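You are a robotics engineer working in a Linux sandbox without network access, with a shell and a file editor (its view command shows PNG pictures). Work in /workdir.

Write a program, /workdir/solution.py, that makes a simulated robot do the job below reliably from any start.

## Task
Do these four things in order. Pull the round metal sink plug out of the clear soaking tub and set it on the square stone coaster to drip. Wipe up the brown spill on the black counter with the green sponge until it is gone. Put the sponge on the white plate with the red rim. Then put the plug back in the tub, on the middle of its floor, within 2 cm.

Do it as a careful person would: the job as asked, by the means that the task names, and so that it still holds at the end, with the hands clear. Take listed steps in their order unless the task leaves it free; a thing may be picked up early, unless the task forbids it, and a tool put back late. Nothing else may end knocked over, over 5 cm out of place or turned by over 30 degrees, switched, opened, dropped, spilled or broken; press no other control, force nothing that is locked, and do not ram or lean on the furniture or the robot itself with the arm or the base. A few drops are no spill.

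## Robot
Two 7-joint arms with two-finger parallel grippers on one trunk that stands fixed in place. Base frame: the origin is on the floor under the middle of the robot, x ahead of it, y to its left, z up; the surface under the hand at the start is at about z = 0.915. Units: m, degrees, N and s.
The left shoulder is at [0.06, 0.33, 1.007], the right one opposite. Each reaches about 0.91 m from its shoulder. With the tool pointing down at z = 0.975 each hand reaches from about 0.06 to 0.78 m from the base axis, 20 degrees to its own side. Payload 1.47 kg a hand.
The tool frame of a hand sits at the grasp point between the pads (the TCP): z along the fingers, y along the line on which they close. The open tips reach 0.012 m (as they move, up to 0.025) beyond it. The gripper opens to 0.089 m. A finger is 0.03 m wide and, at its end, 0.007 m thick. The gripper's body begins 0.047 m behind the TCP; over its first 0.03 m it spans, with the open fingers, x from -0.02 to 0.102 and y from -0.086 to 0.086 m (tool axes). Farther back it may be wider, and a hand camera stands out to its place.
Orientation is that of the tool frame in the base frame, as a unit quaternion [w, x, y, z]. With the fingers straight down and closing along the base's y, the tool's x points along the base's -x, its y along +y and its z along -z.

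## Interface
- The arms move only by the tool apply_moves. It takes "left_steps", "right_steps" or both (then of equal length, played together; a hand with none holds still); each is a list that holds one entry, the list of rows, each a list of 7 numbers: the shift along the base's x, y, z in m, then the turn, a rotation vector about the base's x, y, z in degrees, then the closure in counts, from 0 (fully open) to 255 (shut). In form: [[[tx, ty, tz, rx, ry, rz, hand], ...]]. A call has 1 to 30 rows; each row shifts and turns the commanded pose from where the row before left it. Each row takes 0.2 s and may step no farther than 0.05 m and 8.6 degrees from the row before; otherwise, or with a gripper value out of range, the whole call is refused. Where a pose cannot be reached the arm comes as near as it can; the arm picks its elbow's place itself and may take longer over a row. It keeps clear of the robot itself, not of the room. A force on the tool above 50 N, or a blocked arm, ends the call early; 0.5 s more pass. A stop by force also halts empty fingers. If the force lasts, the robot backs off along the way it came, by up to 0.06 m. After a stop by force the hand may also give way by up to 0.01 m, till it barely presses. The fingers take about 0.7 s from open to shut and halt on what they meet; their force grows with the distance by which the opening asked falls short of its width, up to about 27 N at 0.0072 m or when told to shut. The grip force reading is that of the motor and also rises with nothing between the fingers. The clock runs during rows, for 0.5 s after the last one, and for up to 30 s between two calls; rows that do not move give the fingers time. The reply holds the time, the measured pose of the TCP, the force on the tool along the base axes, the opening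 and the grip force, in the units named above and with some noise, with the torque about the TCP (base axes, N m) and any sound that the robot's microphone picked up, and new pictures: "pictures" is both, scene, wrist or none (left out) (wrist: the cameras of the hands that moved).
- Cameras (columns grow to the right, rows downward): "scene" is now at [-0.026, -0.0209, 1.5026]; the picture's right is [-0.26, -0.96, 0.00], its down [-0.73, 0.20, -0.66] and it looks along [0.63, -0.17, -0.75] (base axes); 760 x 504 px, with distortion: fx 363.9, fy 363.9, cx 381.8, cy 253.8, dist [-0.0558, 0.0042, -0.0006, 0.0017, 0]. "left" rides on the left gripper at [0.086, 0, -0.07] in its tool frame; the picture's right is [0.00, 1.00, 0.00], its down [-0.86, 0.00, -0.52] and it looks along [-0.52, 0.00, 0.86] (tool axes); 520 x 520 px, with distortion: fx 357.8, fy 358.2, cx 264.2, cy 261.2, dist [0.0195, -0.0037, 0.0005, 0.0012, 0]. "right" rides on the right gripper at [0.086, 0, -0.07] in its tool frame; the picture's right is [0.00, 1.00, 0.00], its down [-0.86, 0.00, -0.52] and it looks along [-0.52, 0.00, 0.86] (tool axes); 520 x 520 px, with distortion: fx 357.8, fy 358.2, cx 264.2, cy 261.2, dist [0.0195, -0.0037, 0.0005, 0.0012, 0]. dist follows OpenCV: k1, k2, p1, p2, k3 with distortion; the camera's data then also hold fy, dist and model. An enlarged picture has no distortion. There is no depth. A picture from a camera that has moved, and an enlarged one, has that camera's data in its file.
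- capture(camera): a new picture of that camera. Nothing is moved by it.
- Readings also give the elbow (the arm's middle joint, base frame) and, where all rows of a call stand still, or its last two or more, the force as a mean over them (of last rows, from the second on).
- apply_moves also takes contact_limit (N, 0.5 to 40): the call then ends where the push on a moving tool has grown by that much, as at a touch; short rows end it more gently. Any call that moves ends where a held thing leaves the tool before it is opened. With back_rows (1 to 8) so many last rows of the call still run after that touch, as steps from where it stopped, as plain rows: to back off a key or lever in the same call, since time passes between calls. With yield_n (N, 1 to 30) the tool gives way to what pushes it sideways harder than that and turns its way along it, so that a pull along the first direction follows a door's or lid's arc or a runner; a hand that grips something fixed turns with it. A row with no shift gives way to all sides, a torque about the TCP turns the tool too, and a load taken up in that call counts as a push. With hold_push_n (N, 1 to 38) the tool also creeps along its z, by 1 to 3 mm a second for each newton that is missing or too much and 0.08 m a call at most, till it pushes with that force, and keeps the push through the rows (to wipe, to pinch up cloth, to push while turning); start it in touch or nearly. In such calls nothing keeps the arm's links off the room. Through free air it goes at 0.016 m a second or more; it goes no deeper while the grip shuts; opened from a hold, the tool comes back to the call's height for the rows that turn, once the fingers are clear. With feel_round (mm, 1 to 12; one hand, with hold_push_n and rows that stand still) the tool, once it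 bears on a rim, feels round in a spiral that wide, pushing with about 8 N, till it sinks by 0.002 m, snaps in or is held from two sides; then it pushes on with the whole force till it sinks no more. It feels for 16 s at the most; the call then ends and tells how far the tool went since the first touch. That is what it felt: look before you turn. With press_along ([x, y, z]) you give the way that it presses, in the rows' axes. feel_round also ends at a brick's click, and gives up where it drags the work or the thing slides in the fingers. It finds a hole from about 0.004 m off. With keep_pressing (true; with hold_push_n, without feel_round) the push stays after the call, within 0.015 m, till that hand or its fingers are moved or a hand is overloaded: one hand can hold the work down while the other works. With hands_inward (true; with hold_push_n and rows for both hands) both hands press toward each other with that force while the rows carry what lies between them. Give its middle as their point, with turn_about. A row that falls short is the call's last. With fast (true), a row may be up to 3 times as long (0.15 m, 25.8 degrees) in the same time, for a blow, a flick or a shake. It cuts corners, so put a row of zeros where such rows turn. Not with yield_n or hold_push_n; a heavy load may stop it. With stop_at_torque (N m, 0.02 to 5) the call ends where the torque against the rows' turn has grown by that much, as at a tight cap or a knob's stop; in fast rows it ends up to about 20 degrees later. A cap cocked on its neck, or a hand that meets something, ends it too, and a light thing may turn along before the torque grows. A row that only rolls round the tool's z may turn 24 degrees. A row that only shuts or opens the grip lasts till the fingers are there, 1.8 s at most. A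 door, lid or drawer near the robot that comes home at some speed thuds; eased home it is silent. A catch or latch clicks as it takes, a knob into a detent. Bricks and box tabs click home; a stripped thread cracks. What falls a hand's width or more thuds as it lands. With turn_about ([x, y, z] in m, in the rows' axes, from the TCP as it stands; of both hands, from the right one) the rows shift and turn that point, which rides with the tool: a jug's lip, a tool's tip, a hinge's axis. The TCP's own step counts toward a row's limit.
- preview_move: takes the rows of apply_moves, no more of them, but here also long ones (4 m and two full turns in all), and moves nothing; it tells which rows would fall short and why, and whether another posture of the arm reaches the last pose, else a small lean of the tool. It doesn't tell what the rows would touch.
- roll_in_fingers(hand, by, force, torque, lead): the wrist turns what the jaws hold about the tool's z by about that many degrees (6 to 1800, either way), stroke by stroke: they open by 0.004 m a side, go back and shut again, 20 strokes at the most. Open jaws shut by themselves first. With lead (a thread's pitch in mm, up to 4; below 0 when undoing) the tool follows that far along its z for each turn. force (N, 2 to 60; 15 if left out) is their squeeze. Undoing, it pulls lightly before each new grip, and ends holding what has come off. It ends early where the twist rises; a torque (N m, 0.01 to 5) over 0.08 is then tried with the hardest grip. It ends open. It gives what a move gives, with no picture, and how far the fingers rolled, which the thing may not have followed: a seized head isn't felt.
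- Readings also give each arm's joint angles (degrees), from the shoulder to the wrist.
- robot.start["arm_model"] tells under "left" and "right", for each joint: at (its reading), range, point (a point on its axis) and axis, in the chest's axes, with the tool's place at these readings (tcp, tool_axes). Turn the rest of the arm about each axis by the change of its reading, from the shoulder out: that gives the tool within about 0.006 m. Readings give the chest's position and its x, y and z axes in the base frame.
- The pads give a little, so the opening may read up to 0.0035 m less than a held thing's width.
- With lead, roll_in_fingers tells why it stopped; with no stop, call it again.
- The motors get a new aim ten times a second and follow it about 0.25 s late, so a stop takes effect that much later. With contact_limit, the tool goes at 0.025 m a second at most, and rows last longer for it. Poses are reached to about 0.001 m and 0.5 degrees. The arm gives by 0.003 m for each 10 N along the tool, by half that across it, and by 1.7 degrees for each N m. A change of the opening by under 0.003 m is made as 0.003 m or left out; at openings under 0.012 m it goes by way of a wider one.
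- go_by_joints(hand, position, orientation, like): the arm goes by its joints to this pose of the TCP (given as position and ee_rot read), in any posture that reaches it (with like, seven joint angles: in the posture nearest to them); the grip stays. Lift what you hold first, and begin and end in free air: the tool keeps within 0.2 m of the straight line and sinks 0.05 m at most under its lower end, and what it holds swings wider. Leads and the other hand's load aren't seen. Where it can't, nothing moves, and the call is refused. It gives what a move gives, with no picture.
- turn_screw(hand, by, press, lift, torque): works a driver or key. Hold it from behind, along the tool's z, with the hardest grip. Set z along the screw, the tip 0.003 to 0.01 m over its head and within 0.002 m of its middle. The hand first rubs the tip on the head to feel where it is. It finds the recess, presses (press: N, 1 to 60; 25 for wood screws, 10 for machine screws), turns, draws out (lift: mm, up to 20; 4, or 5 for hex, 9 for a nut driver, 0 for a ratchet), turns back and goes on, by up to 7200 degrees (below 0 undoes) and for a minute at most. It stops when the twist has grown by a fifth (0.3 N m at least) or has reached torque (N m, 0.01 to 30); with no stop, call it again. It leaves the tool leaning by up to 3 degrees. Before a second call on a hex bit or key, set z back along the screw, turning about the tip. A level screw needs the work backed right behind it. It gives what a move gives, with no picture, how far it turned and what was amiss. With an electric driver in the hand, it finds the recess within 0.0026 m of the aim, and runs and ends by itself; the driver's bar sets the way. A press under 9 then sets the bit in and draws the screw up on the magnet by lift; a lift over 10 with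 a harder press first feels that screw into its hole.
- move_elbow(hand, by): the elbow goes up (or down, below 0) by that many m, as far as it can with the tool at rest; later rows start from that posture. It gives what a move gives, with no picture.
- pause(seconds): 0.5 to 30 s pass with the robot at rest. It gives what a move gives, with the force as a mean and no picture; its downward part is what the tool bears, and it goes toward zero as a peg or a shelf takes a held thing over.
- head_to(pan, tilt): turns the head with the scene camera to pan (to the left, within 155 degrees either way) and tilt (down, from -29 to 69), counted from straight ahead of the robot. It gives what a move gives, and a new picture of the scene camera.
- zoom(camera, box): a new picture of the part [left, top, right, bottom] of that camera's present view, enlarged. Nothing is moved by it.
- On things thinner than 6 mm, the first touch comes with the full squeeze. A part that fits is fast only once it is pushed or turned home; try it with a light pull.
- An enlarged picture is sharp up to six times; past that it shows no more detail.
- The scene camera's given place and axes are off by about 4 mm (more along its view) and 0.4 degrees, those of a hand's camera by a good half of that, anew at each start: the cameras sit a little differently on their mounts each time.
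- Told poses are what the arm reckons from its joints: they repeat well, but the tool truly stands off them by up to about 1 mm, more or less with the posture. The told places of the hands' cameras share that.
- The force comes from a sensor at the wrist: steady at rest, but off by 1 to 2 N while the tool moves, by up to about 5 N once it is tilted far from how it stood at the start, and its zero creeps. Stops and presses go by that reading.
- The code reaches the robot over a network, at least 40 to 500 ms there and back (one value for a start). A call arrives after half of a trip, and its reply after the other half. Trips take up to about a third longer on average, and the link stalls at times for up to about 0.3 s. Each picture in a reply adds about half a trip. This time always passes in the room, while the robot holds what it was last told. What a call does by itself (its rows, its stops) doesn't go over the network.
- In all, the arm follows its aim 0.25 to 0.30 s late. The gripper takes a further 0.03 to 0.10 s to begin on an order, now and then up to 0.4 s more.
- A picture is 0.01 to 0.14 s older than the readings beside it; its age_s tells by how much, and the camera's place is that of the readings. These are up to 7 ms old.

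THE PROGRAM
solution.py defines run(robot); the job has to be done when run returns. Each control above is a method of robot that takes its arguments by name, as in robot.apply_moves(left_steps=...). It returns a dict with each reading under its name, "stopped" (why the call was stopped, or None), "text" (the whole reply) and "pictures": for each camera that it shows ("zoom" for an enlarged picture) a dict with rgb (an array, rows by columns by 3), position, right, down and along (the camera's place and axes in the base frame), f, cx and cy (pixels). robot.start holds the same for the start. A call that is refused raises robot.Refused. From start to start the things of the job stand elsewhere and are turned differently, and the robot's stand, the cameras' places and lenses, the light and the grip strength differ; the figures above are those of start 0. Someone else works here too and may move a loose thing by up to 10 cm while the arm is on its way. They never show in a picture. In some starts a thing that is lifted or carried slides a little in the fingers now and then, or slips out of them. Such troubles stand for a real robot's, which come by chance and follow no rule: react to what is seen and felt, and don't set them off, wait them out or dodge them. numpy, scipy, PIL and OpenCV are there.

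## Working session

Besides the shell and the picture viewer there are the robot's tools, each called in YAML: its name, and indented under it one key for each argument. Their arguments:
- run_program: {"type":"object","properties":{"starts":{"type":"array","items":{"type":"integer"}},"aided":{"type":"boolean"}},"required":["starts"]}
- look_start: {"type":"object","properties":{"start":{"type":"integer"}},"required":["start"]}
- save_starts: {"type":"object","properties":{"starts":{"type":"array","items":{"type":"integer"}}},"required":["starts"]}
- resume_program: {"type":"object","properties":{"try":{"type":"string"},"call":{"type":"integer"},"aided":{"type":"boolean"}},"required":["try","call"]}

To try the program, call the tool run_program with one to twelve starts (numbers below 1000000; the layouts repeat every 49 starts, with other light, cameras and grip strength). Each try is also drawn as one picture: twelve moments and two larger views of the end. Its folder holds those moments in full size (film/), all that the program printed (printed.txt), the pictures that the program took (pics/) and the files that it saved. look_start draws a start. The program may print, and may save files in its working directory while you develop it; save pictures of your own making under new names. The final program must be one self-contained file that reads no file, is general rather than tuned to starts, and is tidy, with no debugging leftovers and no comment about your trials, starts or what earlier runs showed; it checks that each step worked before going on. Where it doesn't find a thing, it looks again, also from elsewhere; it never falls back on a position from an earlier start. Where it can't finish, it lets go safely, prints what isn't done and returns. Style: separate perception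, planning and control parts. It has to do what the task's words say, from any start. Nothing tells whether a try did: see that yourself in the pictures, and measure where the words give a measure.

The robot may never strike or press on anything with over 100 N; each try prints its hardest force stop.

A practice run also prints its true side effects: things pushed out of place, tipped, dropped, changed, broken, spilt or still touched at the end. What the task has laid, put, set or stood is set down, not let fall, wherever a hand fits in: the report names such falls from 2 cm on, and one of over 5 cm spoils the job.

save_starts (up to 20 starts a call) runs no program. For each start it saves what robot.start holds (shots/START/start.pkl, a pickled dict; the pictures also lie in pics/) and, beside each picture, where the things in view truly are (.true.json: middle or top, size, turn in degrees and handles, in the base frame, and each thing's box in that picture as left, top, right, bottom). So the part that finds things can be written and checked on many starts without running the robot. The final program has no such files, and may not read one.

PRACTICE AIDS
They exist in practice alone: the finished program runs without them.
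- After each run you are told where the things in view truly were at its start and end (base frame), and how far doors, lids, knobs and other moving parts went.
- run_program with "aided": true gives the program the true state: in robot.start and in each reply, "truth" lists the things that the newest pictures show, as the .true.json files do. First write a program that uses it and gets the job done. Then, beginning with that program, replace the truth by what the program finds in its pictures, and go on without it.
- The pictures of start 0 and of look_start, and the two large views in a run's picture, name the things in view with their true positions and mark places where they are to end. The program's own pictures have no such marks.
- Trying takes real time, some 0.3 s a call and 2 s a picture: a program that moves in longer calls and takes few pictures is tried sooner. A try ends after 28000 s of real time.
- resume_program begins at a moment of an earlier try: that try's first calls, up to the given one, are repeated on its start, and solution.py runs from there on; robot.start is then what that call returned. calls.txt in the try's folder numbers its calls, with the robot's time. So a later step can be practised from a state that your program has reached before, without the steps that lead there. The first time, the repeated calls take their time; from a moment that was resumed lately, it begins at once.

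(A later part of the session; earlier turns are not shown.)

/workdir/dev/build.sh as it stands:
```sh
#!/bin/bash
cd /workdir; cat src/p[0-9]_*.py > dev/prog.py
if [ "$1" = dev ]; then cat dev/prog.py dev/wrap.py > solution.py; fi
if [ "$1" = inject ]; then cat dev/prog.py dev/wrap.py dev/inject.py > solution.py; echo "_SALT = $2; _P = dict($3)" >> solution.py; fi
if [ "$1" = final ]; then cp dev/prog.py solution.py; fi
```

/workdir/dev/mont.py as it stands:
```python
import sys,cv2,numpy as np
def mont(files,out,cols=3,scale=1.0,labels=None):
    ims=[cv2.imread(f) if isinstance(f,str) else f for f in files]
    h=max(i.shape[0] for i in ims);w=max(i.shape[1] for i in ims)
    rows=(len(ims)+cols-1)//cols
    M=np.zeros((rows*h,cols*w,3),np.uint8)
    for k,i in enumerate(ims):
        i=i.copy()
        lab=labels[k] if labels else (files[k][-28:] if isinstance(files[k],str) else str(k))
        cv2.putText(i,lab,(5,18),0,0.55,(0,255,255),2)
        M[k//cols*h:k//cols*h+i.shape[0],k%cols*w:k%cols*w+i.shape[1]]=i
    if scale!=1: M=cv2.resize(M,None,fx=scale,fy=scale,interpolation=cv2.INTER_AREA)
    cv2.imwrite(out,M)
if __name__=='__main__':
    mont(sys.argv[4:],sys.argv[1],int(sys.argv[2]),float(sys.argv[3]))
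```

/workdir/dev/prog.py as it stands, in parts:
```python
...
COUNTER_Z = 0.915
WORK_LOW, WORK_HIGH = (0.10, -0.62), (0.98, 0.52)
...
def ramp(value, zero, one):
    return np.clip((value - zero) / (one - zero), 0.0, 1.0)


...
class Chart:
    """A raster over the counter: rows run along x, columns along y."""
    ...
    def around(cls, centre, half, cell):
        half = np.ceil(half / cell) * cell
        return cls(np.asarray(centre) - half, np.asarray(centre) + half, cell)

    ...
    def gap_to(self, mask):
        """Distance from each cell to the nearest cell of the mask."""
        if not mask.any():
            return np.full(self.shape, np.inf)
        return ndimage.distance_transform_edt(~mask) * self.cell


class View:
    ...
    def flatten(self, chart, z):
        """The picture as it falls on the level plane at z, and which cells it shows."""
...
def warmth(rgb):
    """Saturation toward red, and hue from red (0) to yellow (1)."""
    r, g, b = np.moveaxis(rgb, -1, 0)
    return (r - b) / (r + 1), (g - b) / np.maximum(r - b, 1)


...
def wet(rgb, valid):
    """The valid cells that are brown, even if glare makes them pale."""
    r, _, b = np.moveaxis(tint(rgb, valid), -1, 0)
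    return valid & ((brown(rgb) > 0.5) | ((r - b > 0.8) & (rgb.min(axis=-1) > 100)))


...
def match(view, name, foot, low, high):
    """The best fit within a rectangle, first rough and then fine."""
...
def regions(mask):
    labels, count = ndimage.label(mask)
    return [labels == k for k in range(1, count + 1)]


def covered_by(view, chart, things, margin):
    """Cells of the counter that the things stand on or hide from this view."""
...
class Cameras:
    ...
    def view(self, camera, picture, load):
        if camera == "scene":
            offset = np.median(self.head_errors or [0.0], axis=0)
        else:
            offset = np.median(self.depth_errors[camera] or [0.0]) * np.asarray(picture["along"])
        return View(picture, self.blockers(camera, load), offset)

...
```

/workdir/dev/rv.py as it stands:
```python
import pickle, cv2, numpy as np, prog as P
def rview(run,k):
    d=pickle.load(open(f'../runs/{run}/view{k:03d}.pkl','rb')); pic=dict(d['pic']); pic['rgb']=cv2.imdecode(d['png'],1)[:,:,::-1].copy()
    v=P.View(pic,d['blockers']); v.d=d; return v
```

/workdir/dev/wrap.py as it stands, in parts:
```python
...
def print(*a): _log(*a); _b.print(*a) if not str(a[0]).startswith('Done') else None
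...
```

```bash
cd /workdir/dev; time python t_sponge.py; cd ..; dev/build.sh inject 7 "close=0.0, deliver=0.0, take=0.0, set=0.45, drop=0.3, drops=2"; tail -2 solution.py
```

```text
head 92 lowest new: 0.62(start25 v1) 0.62(start52 v7) 0.63(start18 v1) 0.63(start1 v1) | old min 0.58 | err new max 24.2 p90 12.2 old max 25.5 p90 12.5
wrist12 56 lowest new: 0.74(start76 v13) 0.75(start76 v17) 0.88(start2 v9) 0.89(start50 v13) | old min 0.64 | err new max 6.0 p90 3.6 old max 8.2 p90 3.4
wrist16 1 lowest new: 0.98(start69 v14) | old min 0.93 | err new max 2.1 p90 2.1 old max 1.4 p90 1.4
wrist20 94 lowest new: 0.81(start76 v15) 0.87(start76 v11) 0.87(start76 v16) 0.88(start76 v12) | old min 0.72 | err new max 6.2 p90 3.5 old max 7.1 p90 3.6
wrist24 4 lowest new: 0.98(start6 v20) 0.99(start5 v20) 0.99(start58 v29) 1.00(start26 v21) | old min 0.97 | err new max 2.5 p90 2.2 old max 3.2 p90 2.8
wrist8 55 lowest new: 0.57(start76 v14) 0.58(start76 v18) 0.81(start73 v17) 0.83(start73 v14) | old min 0.56 | err new max 15.0 p90 3.9 old max 34.9 p90 4.1
    job.close_in, job.deliver, job.set_down, job.take, job.arms.move = _close_in, _deliver, _set_down, _take, _move
_SALT = 7; _P = dict(close=0.0, deliver=0.0, take=0.0, set=0.45, drop=0.3, drops=2)
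real	0m45.610s
user	1m22.786s
sys	0m0.455s
```

run_program:
  starts: [76,73,98,100,103,106,109,112,115,118,121,124]
  aided: true

```text
start 76: the program ran to its end; ended at 330 s after 121 calls; force stops 0; side effects: none; picture: runs/013_start76/film.png
truly, at the start (base frame, m): plug middle [0.5, 0.054, 0.932], turned -90.0 degrees; travertine coaster middle [0.226, 0.198, 0.919], turned 84.0 degrees; green sponge middle [0.68, 0.23, 0.93]; side plate middle [0.316, -0.215, 0.925], turned 16.0 degrees; soak tub top [0.5, 0.054, 0.919], turned -90.0 degrees; soaking tub middle [0.5, 0.054, 0.945], turned -90.0 degrees; nut dish middle [0.54, -0.176, 0.938], turned -90.0 degrees
truly, at the end (base frame, m): plug middle [0.497, 0.056, 0.932], turned -90.0 degrees; travertine coaster middle [0.226, 0.198, 0.919], turned 84.0 degrees; green sponge middle [0.318, -0.217, 0.936]; side plate middle [0.316, -0.215, 0.925], turned 16.0 degrees; soak tub top [0.5, 0.054, 0.919], turned -90.0 degrees
truly, parts that move: citrus press lever turns from 0 (shut) to 92 (open) degrees: 0 at the start, 0 to 0 on the way, 0 at the end
Trying again: the sponge is not in the fingers.
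Trying again: the sponge is not in the fingers.

start 73: the program ran to its end; ended at 332 s after 159 calls; force stops 0; side effects: none; picture: runs/013_start73/film.png
truly, at the start (base frame, m): plug middle [0.5, -0.016, 0.932], turned -90.0 degrees; travertine coaster middle [0.361, 0.099, 0.919], turned -72.0 degrees; green sponge middle [0.68, 0.23, 0.93]; side plate middle [0.288, -0.265, 0.925], turned 17.0 degrees; soak tub top [0.5, -0.016, 0.919], turned -90.0 degrees; soaking tub middle [0.5, -0.016, 0.945], turned -90.0 degrees; nut dish middle [0.54, -0.246, 0.938], turned -90.0 degrees; pecan in its shell middle [0.545, -0.385, 0.931], turned -90.0 degrees
truly, at the end (base frame, m): plug middle [0.499, -0.017, 0.932], turned -94.0 degrees; travertine coaster middle [0.361, 0.099, 0.919], turned -72.0 degrees; green sponge middle [0.295, -0.281, 0.936]; side plate middle [0.298, -0.272, 0.925], turned 24.0 degrees; soak tub top [0.5, -0.016, 0.919], turned -90.0 degrees
truly, parts that move: citrus press lever turns from 0 (shut) to 92 (open) degrees: 0 at the start, 0 to 0 on the way, 0 at the end
Trying again: the plug lies 4.2 cm from the middle of the coaster.
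Trying again: the sponge is not in the fingers.
Trying again: the sponge is not in the fingers.
Trying again: the plug met something on its way down.

start 98: the program ran to its end; ended at 254 s after 116 calls; force stops 0; side effects: none; picture: runs/013_start98/film.png
truly, at the start (base frame, m): plug middle [0.639, 0.07, 0.932], turned -90.0 degrees; travertine coaster middle [0.344, 0.127, 0.919], turned -8.0 degrees; green sponge middle [0.68, 0.28, 0.93]; side plate middle [0.321, -0.147, 0.925], turned 28.0 degrees; soak tub top [0.639, 0.07, 0.919], turned -90.0 degrees; pecan in its shell middle [0.545, -0.335, 0.931], turned -90.0 degrees; soaking tub middle [0.639, 0.07, 0.945], turned -90.0 degrees; nut dish middle [0.679, -0.16, 0.938], turned -90.0 degrees; pecan in its shell middle [0.545, -0.367, 0.931], turned -83.0 degrees; pecan in its shell middle [0.545, -0.399, 0.931], turned -96.0 degrees; orange half middle [0.635, -0.355, 0.939], turned -90.0 degrees; pecan in its shell middle [0.545, -0.431, 0.931], turned -92.0 degrees
truly, at the end (base frame, m): plug middle [0.639, 0.066, 0.932], turned -99.0 degrees; travertine coaster middle [0.344, 0.127, 0.919], turned -8.0 degrees; green sponge middle [0.322, -0.152, 0.936]; side plate middle [0.321, -0.147, 0.925], turned 28.0 degrees; soak tub top [0.639, 0.07, 0.919], turned -90.0 degrees
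truly, parts that move: citrus press lever turns from 0 (shut) to 92 (open) degrees: 0 at the start, 0 to 0 on the way, 0 at the end; pecan cracker lever turns from 0 (shut) to 92 (open) degrees: 0 at the start, 0 to 0 on the way, 0 at the end
Trying again: the plug is not in the fingers.
Trying again: the sponge is not in the fingers.

start 100: the program ran to its end; ended at 253 s after 112 calls; force stops 0; side effects: none; picture: runs/013_start100/film.png
truly, at the start (base frame, m): plug middle [0.652, 0.02, 0.932], turned -90.0 degrees; travertine coaster middle [0.448, 0.091, 0.919], turned 69.0 degrees; green sponge middle [0.78, 0.23, 0.93]; side plate middle [0.477, -0.226, 0.925], turned 4.0 degrees; soak tub top [0.652, 0.02, 0.919], turned -90.0 degrees; soaking tub middle [0.652, 0.02, 0.945], turned -90.0 degrees
truly, at the end (base frame, m): plug middle [0.65, 0.021, 0.932], turned -91.0 degrees; travertine coaster middle [0.448, 0.091, 0.919], turned 69.0 degrees; green sponge middle [0.475, -0.225, 0.936]; side plate middle [0.477, -0.226, 0.925], turned 4.0 degrees; soak tub top [0.652, 0.02, 0.919], turned -90.0 degrees
truly, parts that move: citrus press lever turns from 0 (shut) to 92 (open) degrees: 0 at the start, 0 to 0 on the way, 0 at the end
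Trying again: the sponge is not in the fingers.
Trying again: the sponge is not in the fingers.
Trying again: the plug met something on its way down.

start 103: the program ran to its end; ended at 314 s after 121 calls; force stops 0; side effects: none; picture: runs/013_start103/film.png
truly, at the start (base frame, m): plug middle [0.55, -0.041, 0.932], turned -90.0 degrees; travertine coaster middle [0.341, 0.001, 0.919], turned 151.0 degrees; green sponge middle [0.73, 0.23, 0.93]; side plate middle [0.362, -0.358, 0.925], turned -146.0 degrees; soak tub top [0.55, -0.041, 0.919], turned -90.0 degrees; soaking tub middle [0.55, -0.041, 0.945], turned -90.0 degrees; nut dish middle [0.59, -0.271, 0.938], turned -90.0 degrees
truly, at the end (base frame, m): plug middle [0.549, -0.044, 0.932], turned -80.0 degrees; travertine coaster middle [0.341, 0.001, 0.919], turned 151.0 degrees; green sponge middle [0.369, -0.364, 0.936]; side plate middle [0.362, -0.358, 0.925], turned -146.0 degrees
truly, parts that move: citrus press lever turns from 0 (shut) to 92 (open) degrees: 0 at the start, 0 to 0 on the way, 0 at the end
Trying again: the plug lies 5.6 cm from the middle of the coaster.
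Trying again: the sponge lies 3.7 cm from the middle of the plate.

start 106: the program ran to its end; ended at 311 s after 145 calls; force stops 0; side effects: none; picture: runs/013_start106/film.png
truly, at the start (base frame, m): plug middle [0.648, 0.07, 0.932], turned -90.0 degrees; travertine coaster middle [0.272, 0.144, 0.919], turned 155.0 degrees; green sponge middle [0.68, 0.28, 0.93]; side plate middle [0.333, -0.11, 0.925], turned -146.0 degrees; soak tub top [0.648, 0.07, 0.919], turned -90.0 degrees; pecan in its shell middle [0.545, -0.335, 0.931], turned -90.0 degrees; soaking tub middle [0.648, 0.07, 0.945], turned -90.0 degrees; nut dish middle [0.688, -0.16, 0.938], turned -90.0 degrees; pecan in its shell middle [0.545, -0.367, 0.931], turned -83.0 degrees; pecan in its shell middle [0.545, -0.399, 0.931], turned -96.0 degrees
truly, at the end (base frame, m): plug middle [0.649, 0.069, 0.932], turned -76.0 degrees; travertine coaster middle [0.271, 0.144, 0.919], turned 155.0 degrees; green sponge middle [0.332, -0.11, 0.936]; side plate middle [0.333, -0.11, 0.925], turned -146.0 degrees
truly, parts that move: citrus press lever turns from 0 (shut) to 92 (open) degrees: 0 at the start, 0 to 0 on the way, 0 at the end; pecan cracker lever turns from 0 (shut) to 92 (open) degrees: 0 at the start, 0 to 0 on the way, 0 at the end
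Trying again: the plug lies 5.8 cm from the middle of the coaster.
Trying again: the plug is not in the fingers.
Trying again: the sponge is not in the fingers.
Trying again: the plug met something on its way down.

start 109: the program ran to its end; ended at 257 s after 111 calls; force stops 0; side effects: utility sink drain plug was dropped, not set down; plug was let fall 7 cm into its place; picture: runs/013_start109/film.png
truly, at the start (base frame, m): plug middle [0.405, -0.03, 0.932], turned -90.0 degrees; travertine coaster middle [0.22, -0.084, 0.919], turned 177.0 degrees; green sponge middle [0.68, 0.18, 0.93]; side plate middle [0.278, -0.304, 0.925], turned 4.0 degrees; soak tub top [0.405, -0.03, 0.919], turned -90.0 degrees; soaking tub middle [0.405, -0.03, 0.945], turned -90.0 degrees; nut dish middle [0.445, -0.26, 0.938], turned -90.0 degrees; pecan in its shell middle [0.545, -0.435, 0.931], turned -90.0 degrees
truly, at the end (base frame, m): plug middle [0.41, -0.031, 0.932], turned -82.0 degrees; travertine coaster middle [0.22, -0.084, 0.919], turned 177.0 degrees; green sponge middle [0.279, -0.302, 0.936]; side plate middle [0.278, -0.304, 0.925], turned 4.0 degrees; soak tub top [0.405, -0.03, 0.919], turned -90.0 degrees
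truly, parts that move: citrus press lever turns from 0 (shut) to 92 (open) degrees: 0 at the start, 0 to 0 on the way, 0 at the end
Trying again: the plug is not in the fingers.
Trying again: the plug met something on its way down.
Trying again: the plug is not in the fingers.

start 112: the program ran to its end; ended at 261 s after 119 calls; force stops 0; side effects: none; picture: runs/013_start112/film.png
truly, at the start (base frame, m): plug middle [0.537, 0.02, 0.932], turned -90.0 degrees; travertine coaster middle [0.34, 0.081, 0.919], turned 6.0 degrees; green sponge middle [0.78, 0.23, 0.93]; side plate middle [0.375, -0.207, 0.925], turned 10.0 degrees; soak tub top [0.537, 0.02, 0.919], turned -90.0 degrees; soaking tub middle [0.537, 0.02, 0.945], turned -90.0 degrees; nut dish middle [0.577, -0.21, 0.938], turned -90.0 degrees
truly, at the end (base frame, m): plug middle [0.535, 0.02, 0.932], turned -91.0 degrees; travertine coaster middle [0.34, 0.081, 0.919], turned 6.0 degrees; green sponge middle [0.375, -0.205, 0.936]; side plate middle [0.375, -0.207, 0.925], turned 10.0 degrees; soak tub top [0.537, 0.02, 0.919], turned -90.0 degrees
truly, parts that move: citrus press lever turns from 0 (shut) to 92 (open) degrees: 0 at the start, 0 to 0 on the way, 0 at the end
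Trying again: the sponge is not in the fingers.
Trying again: the plug met something on its way down.

start 115: the program ran to its end; ended at 192 s after 99 calls; force stops 0; side effects: none; picture: runs/013_start115/film.png
truly, at the start (base frame, m): plug middle [0.55, 0.056, 0.932], turned -90.0 degrees; travertine coaster middle [0.379, 0.018, 0.919], turned -6.0 degrees; green sponge middle [0.73, 0.23, 0.93]; side plate middle [0.293, -0.285, 0.925], turned -86.0 degrees; soak tub top [0.55, 0.056, 0.919], turned -90.0 degrees; soaking tub middle [0.55, 0.056, 0.945], turned -90.0 degrees; nut dish middle [0.59, -0.174, 0.938], turned -90.0 degrees
truly, at the end (base frame, m): plug middle [0.382, 0.02, 0.937], turned -102.0 degrees; travertine coaster middle [0.379, 0.018, 0.919], turned -6.0 degrees; green sponge middle [0.718, -0.269, 0.93]; side plate middle [0.293, -0.285, 0.925], turned -86.0 degrees; soak tub top [0.55, 0.056, 0.919], turned -90.0 degrees; orange half middle [0.685, -0.405, 0.939], turned -90.0 degrees; pecan in its shell middle [0.595, -0.385, 0.931], turned -90.0 degrees; pecan in its shell middle [0.595, -0.417, 0.931], turned -83.0 degrees; nut dish middle [0.516, -0.257, 0.938], turned -131.0 degrees; pecan in its shell middle [0.595, -0.449, 0.931], turned -96.0 degrees; orange half middle [0.685, -0.493, 0.939], turned -90.0 degrees; pecan cracker lever middle [1.003, -0.27, 1.089], turned to 0.0 degrees (shut 0.0, open 92.0); pecan in its shell middle [0.595, -0.481, 0.931], turned -92.0 degrees; wooden fruit tray middle [0.65, -0.5, 0.932], turned -90.0 degrees; pecan cracker middle [0.943, -0.27, 0.954], turned -90.0 degrees; pecan in its shell middle [0.595, -0.513, 0.931], turned -82.0 degrees
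truly, parts that move: citrus press lever turns from 0 (shut) to 92 (open) degrees: 0 at the start, 0 to 0 on the way, 0 at the end; pecan cracker lever turns from 0 (shut) to 92 (open) degrees: 0 at the start, 0 to 0 on the way, 0 at the end
Trying again: the plug is not in the fingers.
Trying again: the right hand did not arrive: out of reach.
Trying again: the right hand did not arrive: out of reach.
Trying again: the right hand did not arrive: out of reach.
Trying again: the right hand did not arrive: out of reach.
Trying again: the right hand did not arrive: out of reach.
Trying again: the right hand did not arrive: out of reach.
Trying again: the right hand did not arrive: out of reach.
Trying again: the right hand did not arrive: out of reach.
Trying again: the right hand did not arrive: out of reach.
Trying again: the right hand did not arrive: out of reach.
Trying again: the right hand did not arrive: out of reach.
Trying again: the right hand did not arrive: out of reach.
Trying again: the right hand did not arrive: out of reach.
Trying again: the right hand did not arrive: out of reach.
Trying again: the right hand did not arrive: out of reach.
Not done: wiping up the spill, putting the sponge on the plate, putting the plug back in the tub, checking the result (too many attempts failed).
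The hands could not be parked: the right hand did not arrive: out of reach.

start 118: the program ran to its end; ended at 313 s after 123 calls; force stops 0; side effects: none; picture: runs/013_start118/film.png
truly, at the start (base frame, m): plug middle [0.565, -0.03, 0.932], turned -90.0 degrees; travertine coaster middle [0.404, 0.086, 0.919], turned -22.0 degrees; green sponge middle [0.78, 0.18, 0.93]; side plate middle [0.386, -0.258, 0.925], turned 25.0 degrees; soak tub top [0.565, -0.03, 0.919], turned -90.0 degrees; soaking tub middle [0.565, -0.03, 0.945], turned -90.0 degrees; nut dish middle [0.605, -0.26, 0.938], turned -90.0 degrees
truly, at the end (base frame, m): plug middle [0.562, -0.033, 0.932], turned -92.0 degrees; travertine coaster middle [0.404, 0.086, 0.919], turned -22.0 degrees; green sponge middle [0.388, -0.258, 0.936]; side plate middle [0.386, -0.258, 0.925], turned 25.0 degrees; soak tub top [0.564, -0.03, 0.919], turned -90.0 degrees
truly, parts that move: citrus press lever turns from 0 (shut) to 92 (open) degrees: 0 at the start, 0 to 0 on the way, 0 at the end
Trying again: the sponge is not in the fingers.
Trying again: the sponge is not in the fingers.
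Trying again: the plug lies 3.2 cm from the middle of the tub.

start 121: the program ran to its end; ended at 333 s after 144 calls; force stops 0; side effects: none; picture: runs/013_start121/film.png
truly, at the start (base frame, m): plug middle [0.714, 0.02, 0.932], turned -90.0 degrees; travertine coaster middle [0.371, 0.036, 0.919], turned 134.0 degrees; green sponge middle [0.73, 0.23, 0.93]; side plate middle [0.399, -0.279, 0.925], turned 94.0 degrees; soak tub top [0.714, 0.02, 0.919], turned -90.0 degrees
truly, at the end (base frame, m): plug middle [0.714, 0.015, 0.932], turned -133.0 degrees; travertine coaster middle [0.371, 0.035, 0.919], turned 134.0 degrees; green sponge middle [0.398, -0.279, 0.936]; side plate middle [0.399, -0.279, 0.925], turned 94.0 degrees; soak tub top [0.714, 0.02, 0.919], turned -90.0 degrees
truly, parts that move: citrus press lever turns from 0 (shut) to 92 (open) degrees: 0 at the start, 0 to 0 on the way, 0 at the end; pecan cracker lever turns from 0 (shut) to 92 (open) degrees: 0 at the start, 0 to 0 on the way, 0 at the end
Trying again: the sponge is not in the fingers.
Trying again: the sponge is not in the fingers.
Trying again: the sponge lies 3.6 cm from the middle of the plate.
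Looking again: the plug is not where it was last seen.
Trying again: the plug met something on its way down.

start 124: the program ran to its end; ended at 255 s after 97 calls; force stops 0; side effects: none; picture: runs/013_start124/film.png
truly, at the start (base frame, m): plug middle [0.556, 0.02, 0.932], turned -90.0 degrees; travertine coaster middle [0.319, 0.125, 0.919], turned -47.0 degrees; green sponge middle [0.78, 0.23, 0.93]; side plate middle [0.361, -0.333, 0.925], turned 86.0 degrees; soak tub top [0.556, 0.02, 0.919], turned -90.0 degrees; soaking tub middle [0.556, 0.02, 0.945], turned -90.0 degrees; nut dish middle [0.596, -0.21, 0.938], turned -90.0 degrees; pecan in its shell middle [0.645, -0.385, 0.931], turned -90.0 degrees
truly, at the end (base frame, m): plug middle [0.554, 0.019, 0.932], turned -95.0 degrees; travertine coaster middle [0.319, 0.125, 0.919], turned -47.0 degrees; green sponge middle [0.359, -0.333, 0.936]; side plate middle [0.361, -0.333, 0.925], turned 86.0 degrees; soak tub top [0.556, 0.02, 0.919], turned -90.0 degrees
truly, parts that move: citrus press lever turns from 0 (shut) to 92 (open) degrees: 0 at the start, 0 to 0 on the way, 0 at the end
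```

```bash
cd /workdir/runs; cut -c1-220 013_start115/log.txt | sed -n 1,150p
```

```text
  #1 t5 l n23  p[0.2005, 0.5792, 1.2311] F[-0.1, -0.2, -0.1] w0.0889 ff0.1 q4 96 q7 -28 el[-0.09, 0.39, 1.26] 
   SURVEY plate [0.294, -0.288] score 0.88 err [1, -3]
   SURVEY coaster [0.38, 0.014] score 0.81 err [1, -4]
   SURVEY sponge [0.728, 0.225] score 0.82 err [-2, -5]
   SURVEY tub [0.555, 0.05] score 0.41 err [5, -6]
  #3 t17 l n18  p[0.5209, 0.0684, 1.1348] F[0.0, 0.2, -0.2] w0.0889 ff0.1 q4 107 q7 -0 el[0.07, 0.32, 1.3] 
   FIND v2 tub near None foot 0.915 -> [0.552, 0.057] yaw 90 score 0.97 err [2, 1] 
   FIND v3 plug near [0.552, 0.057] foot 0.919 -> [0.557, 0.051] yaw 0 score 0.50 err [7, -5] 
Done: finding the things.
  #6 t22 l n3  p[0.5562, 0.0518, 1.0627] F[0.1, 0.0, 0.0] w0.0396 ff0.0 q4 77 q7 1 el[0.19, 0.26, 1.27] 
   FIND v4 tub near [0.552, 0.057] foot 0.915 -> [0.549, 0.058] yaw 90 score 0.85 err [-1, 2] 
   FIND v4 plug near [0.553, 0.052] foot 0.919 -> [0.548, 0.061] yaw 0 score 0.68 err [-2, 5] 
  #8 t26 l n2  p[0.5486, 0.0603, 1.0027] F[-0.2, 0.0, -0.2] w0.0396 ff0.0 q4 90 q7 1 el[0.18, 0.27, 1.27] 
   FIND v5 plug near [0.548, 0.061] foot 0.919 -> [0.548, 0.062] yaw 0 score 0.67 err [-2, 6] 
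  #10 t27 l n1  p[0.547, 0.0616, 1.0025] F[0.1, 0.1, -0.3] w0.0396 ff0.2 q4 91 q7 1 el[0.18, 0.27, 1.27] 
  #11 t31 l n17 {'contact_limit': 4.0} p[0.5473, 0.0618, 0.9526] F[0.0, 0.1, -0.1] w0.0396 ff0.0 q4 97 q7 0 el[0.18, 0.27, 1.27] 
  #12 t32 l n2  p[0.5475, 0.0618, 0.9529] F[-0.6, 0.0, 0.4] w0.0205 ff28.3 q4 97 q7 0 el[0.18, 0.27, 1.27] 
   FIND v6 coaster near [0.38, 0.014] foot 0.915 -> [0.379, 0.014] yaw 84 score 0.77 err [0, -4] 
   FIND v6 plate near [0.294, -0.288] foot 0.915 -> [0.294, -0.289] yaw 0 score 0.89 err [1, -4] 
  #14 t35 l n6  p[0.5472, 0.0621, 1.0321] F[0.0, 0.0, -1.2] w0.0205 ff28.3 q4 87 q7 0 el[0.18, 0.27, 1.28] 
  #15 t37 l n6  p[0.4317, 0.0501, 1.034] F[0.2, 0.0, -0.5] w0.0205 ff27.9 q4 109 q7 -2 el[0.09, 0.31, 1.3] 
   INJECT drop plug [0.432 0.05 ] 1.0
  #16 t39 l n2  p[0.4319, 0.0501, 1.0338] F[0.1, -0.1, -0.1] w0.0353 ff0.0 q4 109 q7 -2 el[0.09, 0.31, 1.3] 
  #17 t40 l n3  p[0.4319, 0.0501, 1.0338] F[0.2, 0.0, -0.3] w0.0000 ff21.7 q4 109 q7 -2 el[0.09, 0.31, 1.3] 
Trying again: the plug is not in the fingers.
  #18 t42 l n1  p[0.431, 0.0502, 1.0674] F[-0.1, -0.2, -0.2] w0.0400 ff0.0 q4 104 q7 -0 el[0.09, 0.31, 1.3] 
   truth plug [0.552, 0.059, 0.933] -> [0.433, 0.038, 0.937] tilt 15
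   FIND v7 plug near [0.432, 0.05] foot 0.924 -> [0.432, 0.041] yaw 0 score 0.54 err [-1, 3] TILT 15 
   FIND v7 plug near [0.432, 0.041] foot 0.915 -> [0.433, 0.044] yaw 0 score 0.59 err [0, 6] TILT 15 
  #20 t43 l n2  p[0.4327, 0.0434, 0.9984] F[-0.1, -0.2, -0.2] w0.0400 ff0.0 q4 113 q7 -0 el[0.1, 0.3, 1.3] 
   FIND v8 plug near [0.433, 0.044] foot 0.915 -> [0.431, 0.044] yaw 0 score 0.50 err [-2, 6] TILT 15 
   FIND v8 plug near [0.431, 0.044] foot 0.924 -> [0.433, 0.041] yaw 0 score 0.48 err [0, 3] TILT 15 
  #22 t45 l n1  p[0.434, 0.0403, 1.007] F[0.1, 0.0, -0.3] w0.0400 ff0.1 q4 111 q7 0 el[0.1, 0.3, 1.3] 
  #23 t49 l n17 {'contact_limit': 4.0} p[0.4339, 0.0412, 0.9578] F[0.0, -0.1, -0.2] w0.0400 ff0.0 q4 117 q7 -0 el[0.11, 0.29, 1.3] 
  #24 t50 l n2  p[0.4339, 0.0412, 0.958] F[0.4, -0.2, 0.2] w0.0209 ff28.2 q4 117 q7 -0 el[0.11, 0.29, 1.3] 
   FIND v9 coaster near [0.38, 0.014] foot 0.915 -> [0.379, 0.014] yaw 84 score 0.73 err [0, -4] 
   FIND v9 plate near [0.294, -0.288] foot 0.915 -> [0.293, -0.288] yaw 0 score 0.89 err [0, -3] 
  #26 t52 l n2  p[0.4339, 0.0408, 0.9815] F[0.1, 0.1, -0.7] w0.0209 ff28.7 q4 114 q7 -0 el[0.1, 0.3, 1.3] 
  #27 t54 l n4  p[0.38, 0.0145, 0.9825] F[-0.2, 0.2, -0.8] w0.0209 ff28.4 q4 119 q7 -1 el[0.08, 0.3, 1.3] 
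   truth plug [0.433, 0.041, 0.937] -> [0.379, 0.014, 0.962] tilt 3
   FIND v10 coaster near [0.38, 0.014] foot 0.915 -> [0.382, 0.02] yaw 86 score 0.93 err [3, 2] 
  #29 t56 l n1  p[0.3828, 0.0201, 0.982] F[0.0, 0.1, -0.6] w0.0209 ff27.6 q4 120 q7 -2 el[0.08, 0.31, 1.3] 
  #30 t59 l n13 {'contact_limit': 3.0} p[0.3829, 0.02, 0.9586] F[0.1, 0.2, -0.7] w0.0209 ff27.6 q4 122 q7 -1 el[0.08, 0.3, 1.3] touch
  #31 t60 l n2  p[0.3828, 0.02, 0.959] F[0.2, 0.0, -0.3] w0.0403 ff0.0 q4 122 q7 -1 el[0.08, 0.3, 1.3] 
  #32 t62 l n6  p[0.3829, 0.0203, 1.0693] F[0.2, 0.0, -0.3] w0.0403 ff0.1 q4 107 q7 -2 el[0.07, 0.31, 1.3] 
   truth plug [0.379, 0.014, 0.962] -> [0.382, 0.02, 0.937] tilt 0
   FIND v11 coaster near [0.382, 0.02] foot 0.915 -> [0.38, 0.022] yaw 84 score 0.98 err [1, 4] 
   FIND v11 plug near [0.381, 0.021] foot 0.924 -> [0.382, 0.024] yaw 0 score 0.59 err [0, 4] 
Done: setting the plug on the coaster.
  #34 t68 l n17  p[0.1989, 0.5802, 1.2293] F[0.5, -0.1, -0.5] w0.0403 ff0.0 q4 96 q7 -28 el[-0.09, 0.39, 1.25] 
  #35 t72 r n17  p[0.5856, -0.1985, 1.0951] F[0.3, -0.1, 0.2] w0.0889 ff0.1 q4 111 q7 -1 el[0.08, -0.32, 1.3] 
  #37 t76 r n15  p[0.2004, -0.6001, 1.2301] F[-0.1, -0.2, 0.2] w0.0889 ff0.0 q4 95 q7 -44 el[-0.05, -0.33, 1.28] 
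  #38 t81 l n19  p[0.7288, 0.2244, 1.0582] F[0.0, -0.1, 0.3] w0.0889 ff0.0 q4 46 q7 96 el[0.29, 0.28, 1.19] 
   FIND v13 sponge near [0.728, 0.225] foot 0.915 -> [0.726, 0.228] yaw 90 score 0.97 err [-4, -2] 
  #40 t83 l n2  p[0.7258, 0.2275, 0.9975] F[0.1, 0.1, 0.0] w0.0889 ff0.1 q4 45 q7 96 el[0.3, 0.28, 1.17] 
   FIND v14 sponge near [0.726, 0.228] foot 0.915 -> [0.726, 0.229] yaw 90 score 0.98 err [-4, -1] 
  #42 t84 l n1  p[0.727, 0.2292, 0.9953] F[0.3, -0.2, 0.0] w0.0886 ff0.0 q4 45 q7 96 el[0.3, 0.28, 1.17] 
  #43 t88 l n17 {'contact_limit': 4.0} p[0.7268, 0.2289, 0.9484] F[0.0, -0.1, -0.2] w0.0889 ff0.1 q4 53 q7 96 el[0.3, 0.28, 1.17] 
   FIND v15 sponge near [0.726, 0.229] foot 0.915 -> [0.727, 0.229] yaw 90 score 0.98 err [-3, -1] 
  #45 t91 l n2  p[0.7272, 0.2291, 0.9514] F[0.0, 0.0, 3.2] w0.0410 ff7.9 q4 53 q7 95 el[0.3, 0.28, 1.17] 
  #46 t93 l n2  p[0.7262, 0.2291, 0.9725] F[0.4, -0.1, -0.3] w0.0410 ff6.2 q4 47 q7 96 el[0.31, 0.28, 1.17] 
  #47 t99 l n30  p[0.3659, 0.1597, 0.9751] F[0.3, 0.1, -0.5] w0.0410 ff5.9 q4 139 q7 96 el[-0.01, 0.35, 1.3] 
  #48 t102 l n12 {'contact_limit': 3.0} p[0.3664, 0.161, 0.9538] F[0.1, 0.1, 1.2] w0.0418 ff7.3 q4 142 q7 96 el[-0.0, 0.35, 1.3] touch
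  #49 t103 l n2  p[0.3662, 0.1611, 0.9537] F[0.1, 0.2, -0.5] w0.0889 ff0.1 q4 142 q7 96 el[-0.0, 0.35, 1.3] 
  #50 t105 l n6  p[0.3652, 0.1617, 1.0633] F[0.0, 0.2, -0.5] w0.0889 ff0.1 q4 126 q7 96 el[-0.02, 0.36, 1.29] 
  #51 t109 l n14  p[0.1999, 0.5804, 1.2299] F[0.1, -0.2, -0.2] w0.0889 ff0.0 q4 93 q7 -9 el[-0.09, 0.49, 1.21] 
  #52 t114 r n22  p[0.3644, 0.1602, 1.057] F[-0.2, 0.2, 0.2] w0.0889 ff0.0 q4 75 q7 1 el[0.2, -0.23, 1.25] 
   truth green sponge [0.73, 0.23, 0.93] -> [0.367, 0.161, 0.93] tilt None
   FIND v16 sponge near [0.366, 0.161] foot 0.915 -> [0.366, 0.161] yaw 70 score 0.97 err [-1, 0] 
  #54 t116 r n2  p[0.3667, 0.161, 0.9967] F[0.0, 0.3, 0.2] w0.0889 ff0.1 q4 84 q7 1 el[0.2, -0.23, 1.25] 
   FIND v17 sponge near [0.366, 0.161] foot 0.915 -> [0.368, 0.163] yaw 70 score 0.99 err [1, 2] 
  #56 t117 r n1  p[0.3678, 0.1635, 0.9968] F[-0.2, -0.1, 0.0] w0.0889 ff0.1 q4 84 q7 1 el[0.2, -0.23, 1.25] 
  #57 t121 r n17 {'contact_limit': 4.0} p[0.3678, 0.1628, 0.9476] F[-0.1, 0.2, 0.0] w0.0889 ff0.0 q4 90 q7 2 el[0.21, -0.23, 1.24] 
   FIND v18 sponge near [0.368, 0.163] foot 0.915 -> [0.367, 0.164] yaw 70 score 0.98 err [0, 3] 
  #59 t124 r n2  p[0.3679, 0.164, 0.9503] F[-0.2, -0.6, 4.6] w0.0410 ff7.7 q4 90 q7 2 el[0.21, -0.23, 1.24] 
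  #60 t126 r n2  p[0.3678, 0.1633, 0.9717] F[0.0, 0.1, -0.2] w0.0410 ff6.0 q4 87 q7 1 el[0.21, -0.23, 1.24] 
  #61 t132 r n30  p[0.6666, 0.1663, 0.9962] F[-0.2, 0.1, -0.1] w0.0410 ff6.5 q4 52 q7 -18 el[0.29, -0.21, 1.15] 
  #62 t139 r n30  p[0.5948, -0.3553, 1.044] F[-0.5, 0.3, 0.1] w0.0410 ff6.5 q4 90 q7 -65 el[0.17, -0.38, 1.28] 
  #63 t140 r n2  p[0.5946, -0.3778, 1.0442] F[-0.3, 0.3, 0.1] w0.0410 ff6.0 q4 90 q7 -68 el[0.17, -0.39, 1.28] 
   truth green sponge [0.367, 0.161, 0.93] -> [0.594, -0.38, 1.019] tilt None
   TRUTH moved nut dish [0.59, -0.174, 0.938] -> [0.516, -0.257, 0.938] tilt 0
   FIND v19 tub near [0.549, 0.058] foot 0.915 -> [0.554, 0.054] yaw 90 score 0.43 err [4, -2] WEAK
   FIND v19 coaster near [0.38, 0.022] foot 0.915 -> [0.379, 0.019] yaw 84 score 0.78 err [0, 1] 
   FIND v19 plate near [0.294, -0.288] foot 0.915 -> [0.293, -0.283] yaw 0 score 0.88 err [0, 2] 
   MESS v20 round 0 predicted 1.0000 puddles 2349 dirt 1.000 cells 12170
   WIPE facing 34 length 4.16 left 0.088  (0.3s)
  #66 t145 r n6  p[0.653, -0.2992, 1.0447] F[-0.3, 0.2, 0.3] w0.0410 ff5.8 q4 72 q7 -21 el[0.23, -0.37, 1.24] 
  #67 t152 r n30 {'contact_limit': 3.0} p[0.6531, -0.2992, 0.955] F[-0.5, 0.4, 1.7] w0.0418 ff6.9 q4 85 q7 -19 el[0.24, -0.39, 1.24] 
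  #68 t153 r n5 {'contact_limit': 3.0} p[0.6532, -0.2993, 0.9524] F[-0.7, 0.1, 2.7] w0.0418 ff7.8 q4 86 q7 -18 el[0.24, -0.39, 1.24] touch
  #69 t155 r n30 {'hold_push_n': 6.0} p[0.7534, -0.273, 0.9498] F[-1.5, -1.4, 4.3] w0.0418 ff7.1 q4 26 q7 -23 el[0.34, -0.32, 1.1] 
   NOTE right hand out of reach, approached as far as the arm can: row 6 (row 6: the arm is stretched; short by 0.006 m and 0.0 degrees)
  #70 t156 r n30 {'hold_push_n': 6.0} p[0.7537, -0.2721, 0.9492] F[-1.9, -1.7, 4.5] w0.0418 ff7.8 q4 25 q7 -23 el[0.34, -0.31, 1.1] 
   NOTE right hand out of reach, approached as far as the arm can: row 1 (row 1: the arm is stretched; short by 0.019 m and 0.0 degrees)
  #71 t157 r n30 {'hold_push_n': 6.0} p[0.754, -0.2715, 0.9496] F[-1.3, -1.2, 4.4] w0.0418 ff7.7 q4 23 q7 -23 el[0.34, -0.31, 1.09] 
   NOTE right hand out of reach, approached as far as the arm can: row 1 (row 1: the arm is stretched; short by 0.02 m and 0.0 degrees)
  #72 t157 r n30 {'hold_push_n': 6.0} p[0.754, -0.2715, 0.9496] F[-1.5, -1.5, 4.5] w0.0418 ff8.2 q4 23 q7 -23 el[0.34, -0.31, 1.09] 
   NOTE right hand out of reach, approached as far as the arm can: row 1 (row 1: the arm is stretched; short by 0.02 m and 0.0 degrees)
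  #73 t158 r n30 {'hold_push_n': 6.0} p[0.7537, -0.2696, 0.9499] F[-0.8, -1.7, 3.6] w0.0418 ff7.7 q4 23 q7 -23 el[0.34, -0.31, 1.09] 
   NOTE right hand out of reach, approached as far as the arm can: row 1 (row 1: the arm is stretched; short by 0.014 m and 0.0 degrees)
  #74 t159 r n30 {'hold_push_n': 6.0} p[0.7371, -0.281, 0.9494] F[1.6, 0.9, 4.5] w0.0418 ff7.7 q4 -4 q7 -30 el[0.35, -0.27, 1.03] 
   NOTE right hand out of reach, approached as far as the arm can: row 2 (row 2: joint 4 at its end (1 is at the shoulder); short by 0.017 m and 0.0 degrees)
  #75 t160 r n29 {'hold_push_n': 6.0} p[0.7374, -0.2811, 0.9495] F[1.2, 0.8, 4.5] w0.0418 ff8.1 q4 -4 q7 -29 el[0.35, -0.27, 1.03] 
   NOTE right hand out of reach, approached as far as the arm can: row 1 (row 1: joint 4 at its end (1 is at the shoulder); short by 0.019 m and 0.0 degrees)
  #76 t161 r n2  p[0.7359, -0.2818, 0.9714] F[-0.2, 0.1, -0.1] w0.0410 ff7.0 q4 1 q7 -28 el[0.35, -0.28, 1.05] 
  #77 t162 r n15  p[0.7297, -0.2753, 0.9744] F[-0.3, 0.2, 0.0] w0.0410 ff6.5 q4 -3 q7 -29 el[0.35, -0.27, 1.04] 
   NOTE right hand out of reach, approached as far as the arm can: row 1 (row 1: joint 4 at its end (1 is at the shoulder); short by 0.009 m and 0.0 degrees)
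Trying again: the right hand did not arrive: out of reach.
  #78 t163 r n14  p[0.7282, -0.274, 0.9738] F[-0.2, 0.1, 0.0] w0.0410 ff6.2 q4 -4 q7 -29 el[0.35, -0.27, 1.04] 
   NOTE right hand out of reach, approached as far as the arm can: row 1 (row 1: joint 4 at its end (1 is at the shoulder); short by 0.016 m and 0.0 degrees)
Trying again: the right hand did not arrive: out of reach.
  #79 t164 r n8  p[0.7273, -0.2732, 0.975] F[-0.2, 0.2, 0.0] w0.0410 ff6.3 q4 -3 q7 -28 el[0.35, -0.27, 1.05] 
   NOTE right hand out of reach, approached as far as the arm can: row 1 (row 1: joint 4 at its end (1 is at the shoulder); short by 0.016 m and 0.0 degrees)
Trying again: the right hand did not arrive: out of reach.
  #80 t165 r n14  p[0.7265, -0.2732, 0.9745] F[-0.1, 0.2, 0.0] w0.0410 ff6.9 q4 -4 q7 -29 el[0.35, -0.27, 1.04] 
   NOTE right hand out of reach, approached as far as the arm can: row 1 (row 1: joint 4 at its end (1 is at the shoulder); short by 0.018 m and 1.0 degrees)
Trying again: the right hand did not arrive: out of reach.
  #81 t166 r n14  p[0.7254, -0.2721, 0.9756] F[-0.2, 0.4, 0.1] w0.0410 ff6.4 q4 -4 q7 -29 el[0.35, -0.27, 1.04] 
   NOTE right hand out of reach, approached as far as the arm can: row 1 (row 1: joint 4 at its end (1 is at the shoulder); short by 0.018 m and 1.0 degrees)
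Trying again: the right hand did not arrive: out of reach.
  #82 t167 r n14  p[0.724, -0.2713, 0.9758] F[0.0, -0.1, -0.2] w0.0410 ff6.4 q4 -3 q7 -28 el[0.35, -0.27, 1.05] 
   NOTE right hand out of reach, approached as far as the arm can: row 1 (row 1: joint 4 at its end (1 is at the shoulder); short by 0.018 m and 1.0 degrees)
Trying again: the right hand did not arrive: out of reach.
  #83 t168 r n14  p[0.724, -0.2718, 0.9756] F[-0.4, 0.1, -0.2] w0.0410 ff6.3 q4 -3 q7 -28 el[0.35, -0.27, 1.05] 
   NOTE right hand out of reach, approached as far as the arm can: row 1 (row 1: joint 4 at its end (1 is at the shoulder); short by 0.02 m and 1.0 degrees)
Trying again: the right hand did not arrive: out of reach.
  #84 t169 r n14  p[0.723, -0.2714, 0.9765] F[-0.2, 0.0, 0.2] w0.0410 ff6.2 q4 -4 q7 -28 el[0.35, -0.27, 1.05] 
   NOTE right hand out of reach, approached as far as the arm can: row 1 (row 1: joint 4 at its end (1 is at the shoulder); short by 0.019 m and 1.0 degrees)
Trying again: the right hand did not arrive: out of reach.
  #85 t169 r n14  p[0.723, -0.2713, 0.9763] F[-0.1, 0.2, -0.2] w0.0410 ff5.9 q4 -4 q7 -28 el[0.35, -0.27, 1.05] 
   NOTE right hand out of reach, approached as far as the arm can: row 1 (row 1: joint 4 at its end (1 is at the shoulder); short by 0.02 m and 1.0 degrees)
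Trying again: the right hand did not arrive: out of reach.
  #86 t170 r n14  p[0.7217, -0.2713, 0.976] F[-0.2, 0.0, 0.1] w0.0410 ff6.3 q4 -4 q7 -29 el[0.35, -0.27, 1.04] 
   NOTE right hand out of reach, approached as far as the arm can: row 1 (row 1: joint 4 at its end (1 is at the shoulder); short by 0.02 m and 1.0 degrees)
Trying again: the right hand did not arrive: out of reach.
  #87 t171 r n14  p[0.722, -0.2702, 0.9763] F[-0.1, 0.0, -0.1] w0.0410 ff6.0 q4 -4 q7 -28 el[0.35, -0.27, 1.04] 
   NOTE right hand out of reach, approached as far as the arm can: row 1 (row 1: joint 4 at its end (1 is at the shoulder); short by 0.02 m and 1.0 degrees)
Trying again: the right hand did not arrive: out of reach.
  #88 t172 r n14  p[0.7212, -0.2705, 0.9766] F[-0.1, 0.1, -0.2] w0.0410 ff6.0 q4 -3 q7 -28 el[0.35, -0.27, 1.05] 
   NOTE right hand out of reach, approached as far as the arm can: row 1 (row 1: joint 4 at its end (1 is at the shoulder); short by 0.02 m and 1.0 degrees)
Trying again: the right hand did not arrive: out of reach.
  #89 t173 r n14  p[0.7212, -0.2703, 0.9766] F[-0.2, 0.1, -0.1] w0.0410 ff6.6 q4 -3 q7 -28 el[0.35, -0.26, 1.05] 
   NOTE right hand out of reach, approached as far as the arm can: row 1 (row 1: joint 4 at its end (1 is at the shoulder); short by 0.02 m and 2.0 degrees)
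Trying again: the right hand did not arrive: out of reach.
  #90 t174 r n14  p[0.7201, -0.2703, 0.9776] F[-0.2, 0.0, -0.1] w0.0410 ff6.4 q4 -4 q7 -28 el[0.35, -0.26, 1.05] 
   NOTE right hand out of reach, approached as far as the arm can: row 1 (row 1: joint 4 at its end (1 is at the shoulder); short by 0.02 m and 2.0 degrees)
Trying again: the right hand did not arrive: out of reach.
  #91 t175 r n14  p[0.7201, -0.2704, 0.9775] F[-0.1, 0.2, 0.0] w0.0410 ff6.7 q4 -3 q7 -28 el[0.35, -0.26, 1.05] 
   NOTE right hand out of reach, approached as far as the arm can: row 1 (row 1: joint 4 at its end (1 is at the shoulder); short by 0.02 m and 2.0 degrees)
Trying again: the right hand did not arrive: out of reach.
Not done: wiping up the spill, putting the sponge on the plate, putting the plug back in the tub, checking the result (too many attempts failed).
```

View /workdir/runs/013_start115/film.png

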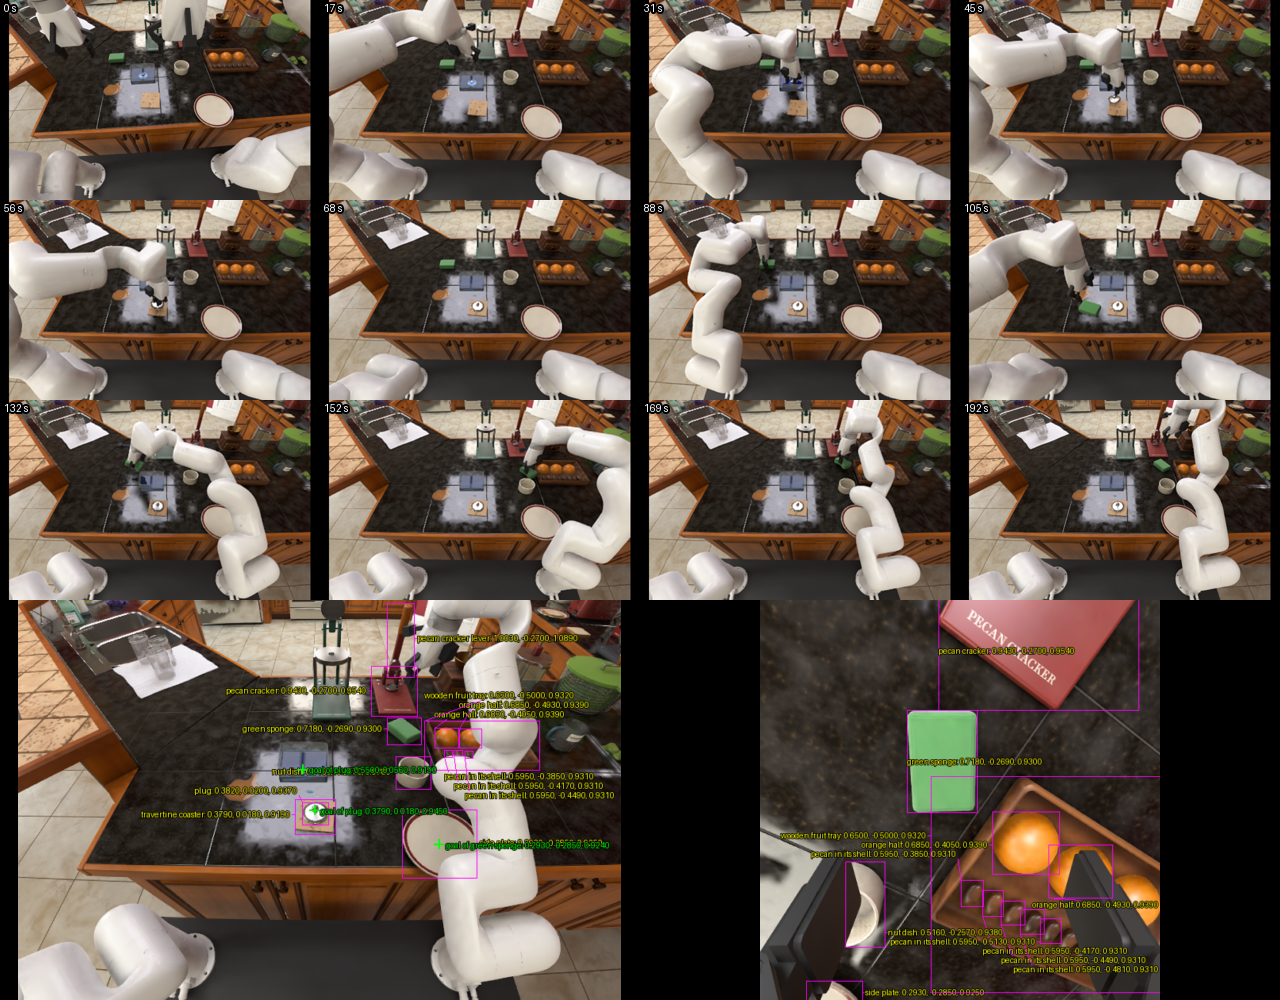

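```bash
cd /workdir/dev; cat > t_sp.py <<'E'
import sys
from rv import *
from mont import mont
from prog import *
def cands(view,chart,things):
    rgb, seen = view.flatten(chart, COUNTER_Z)
    free = seen & ~covered_by(view, chart, things, 0.008)
    w=wet(rgb, free)
    puddles = ndimage.binary_fill_holes(ndimage.binary_closing(w))
    saturation, hue = warmth(rgb); out=[]
    op=ndimage.binary_opening(puddles, iterations=max(1, round(0.003 / chart.cell)))
    for region in regions(op):
        points = chart.xy[region]; area = len(points) * chart.cell ** 2
        if not 0.001 < area < 0.02 or np.ptp(points, axis=0).max() > 0.2: continue
        gap = chart.gap_to(region); around = (gap > 0.008) & (gap < 0.03) & free
        alone = np.mean((rgb[around][:, 0] < 60) | (saturation[around] < 0.2)) if around.any() else 0.0
        f=(alone ** 2 , ramp(area, 0.0, 0.004) , ramp(abs(np.median(hue[region]) - 0.48), 0.22, 0.08), ramp(np.percentile(saturation[region], 90), 0.1, 0.45) , ramp(np.median(rgb[region][:, 0]), 70, 110))
        out.append((np.prod(f),points.mean(0).round(3),round(area,4),np.round(f,2),np.median(rgb[region],0)))
    return out,rgb,op
if __name__=='__main__':
    run=sys.argv[1]; v=rview(run,1)
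    things=[match(v,n,COUNTER_Z,WORK_LOW,WORK_HIGH) for n in ('plate','coaster','sponge','tub')]
    ch=Chart(WORK_LOW,WORK_HIGH,0.003); out,rgb,op=cands(v,ch,things)
    for o in sorted(out,key=lambda o:-o[0]): print(o)
    im=rgb.copy(); im[op&~ndimage.binary_erosion(op)]=(0,255,0)
    mont([v.rgb[:,:,::-1].astype(np.uint8),cv2.resize(im[::-1,::-1,::-1].astype(np.uint8),None,fx=2,fy=2)],'m1.png',2,1.0,['a','b'])
E
python t_sp.py 013_start115
```

```text
(np.float64(0.5844058842364797), array([ 0.624, -0.188]), 0.0118, array([0.67, 1.  , 1.  , 0.87, 1.  ]), array([178.25839, 141.2369 , 110.26651], dtype=float32))
(np.float64(0.4228419234076177), array([0.474, 0.225]), 0.0073, array([0.53, 1.  , 0.79, 1.  , 1.  ]), array([189.71716 , 108.28552 ,  60.548115], dtype=float32))
(np.float64(0.18319199097512504), array([0.877, 0.091]), 0.0081, array([0.34, 1.  , 0.84, 0.64, 1.  ]), array([174.66243, 143.58548, 125.26828], dtype=float32))
(np.float64(0.14967087456573241), array([ 0.9  , -0.146]), 0.0053, array([0.28, 1.  , 0.85, 0.62, 1.  ]), array([185.94525, 153.10258, 133.36978], dtype=float32))
```

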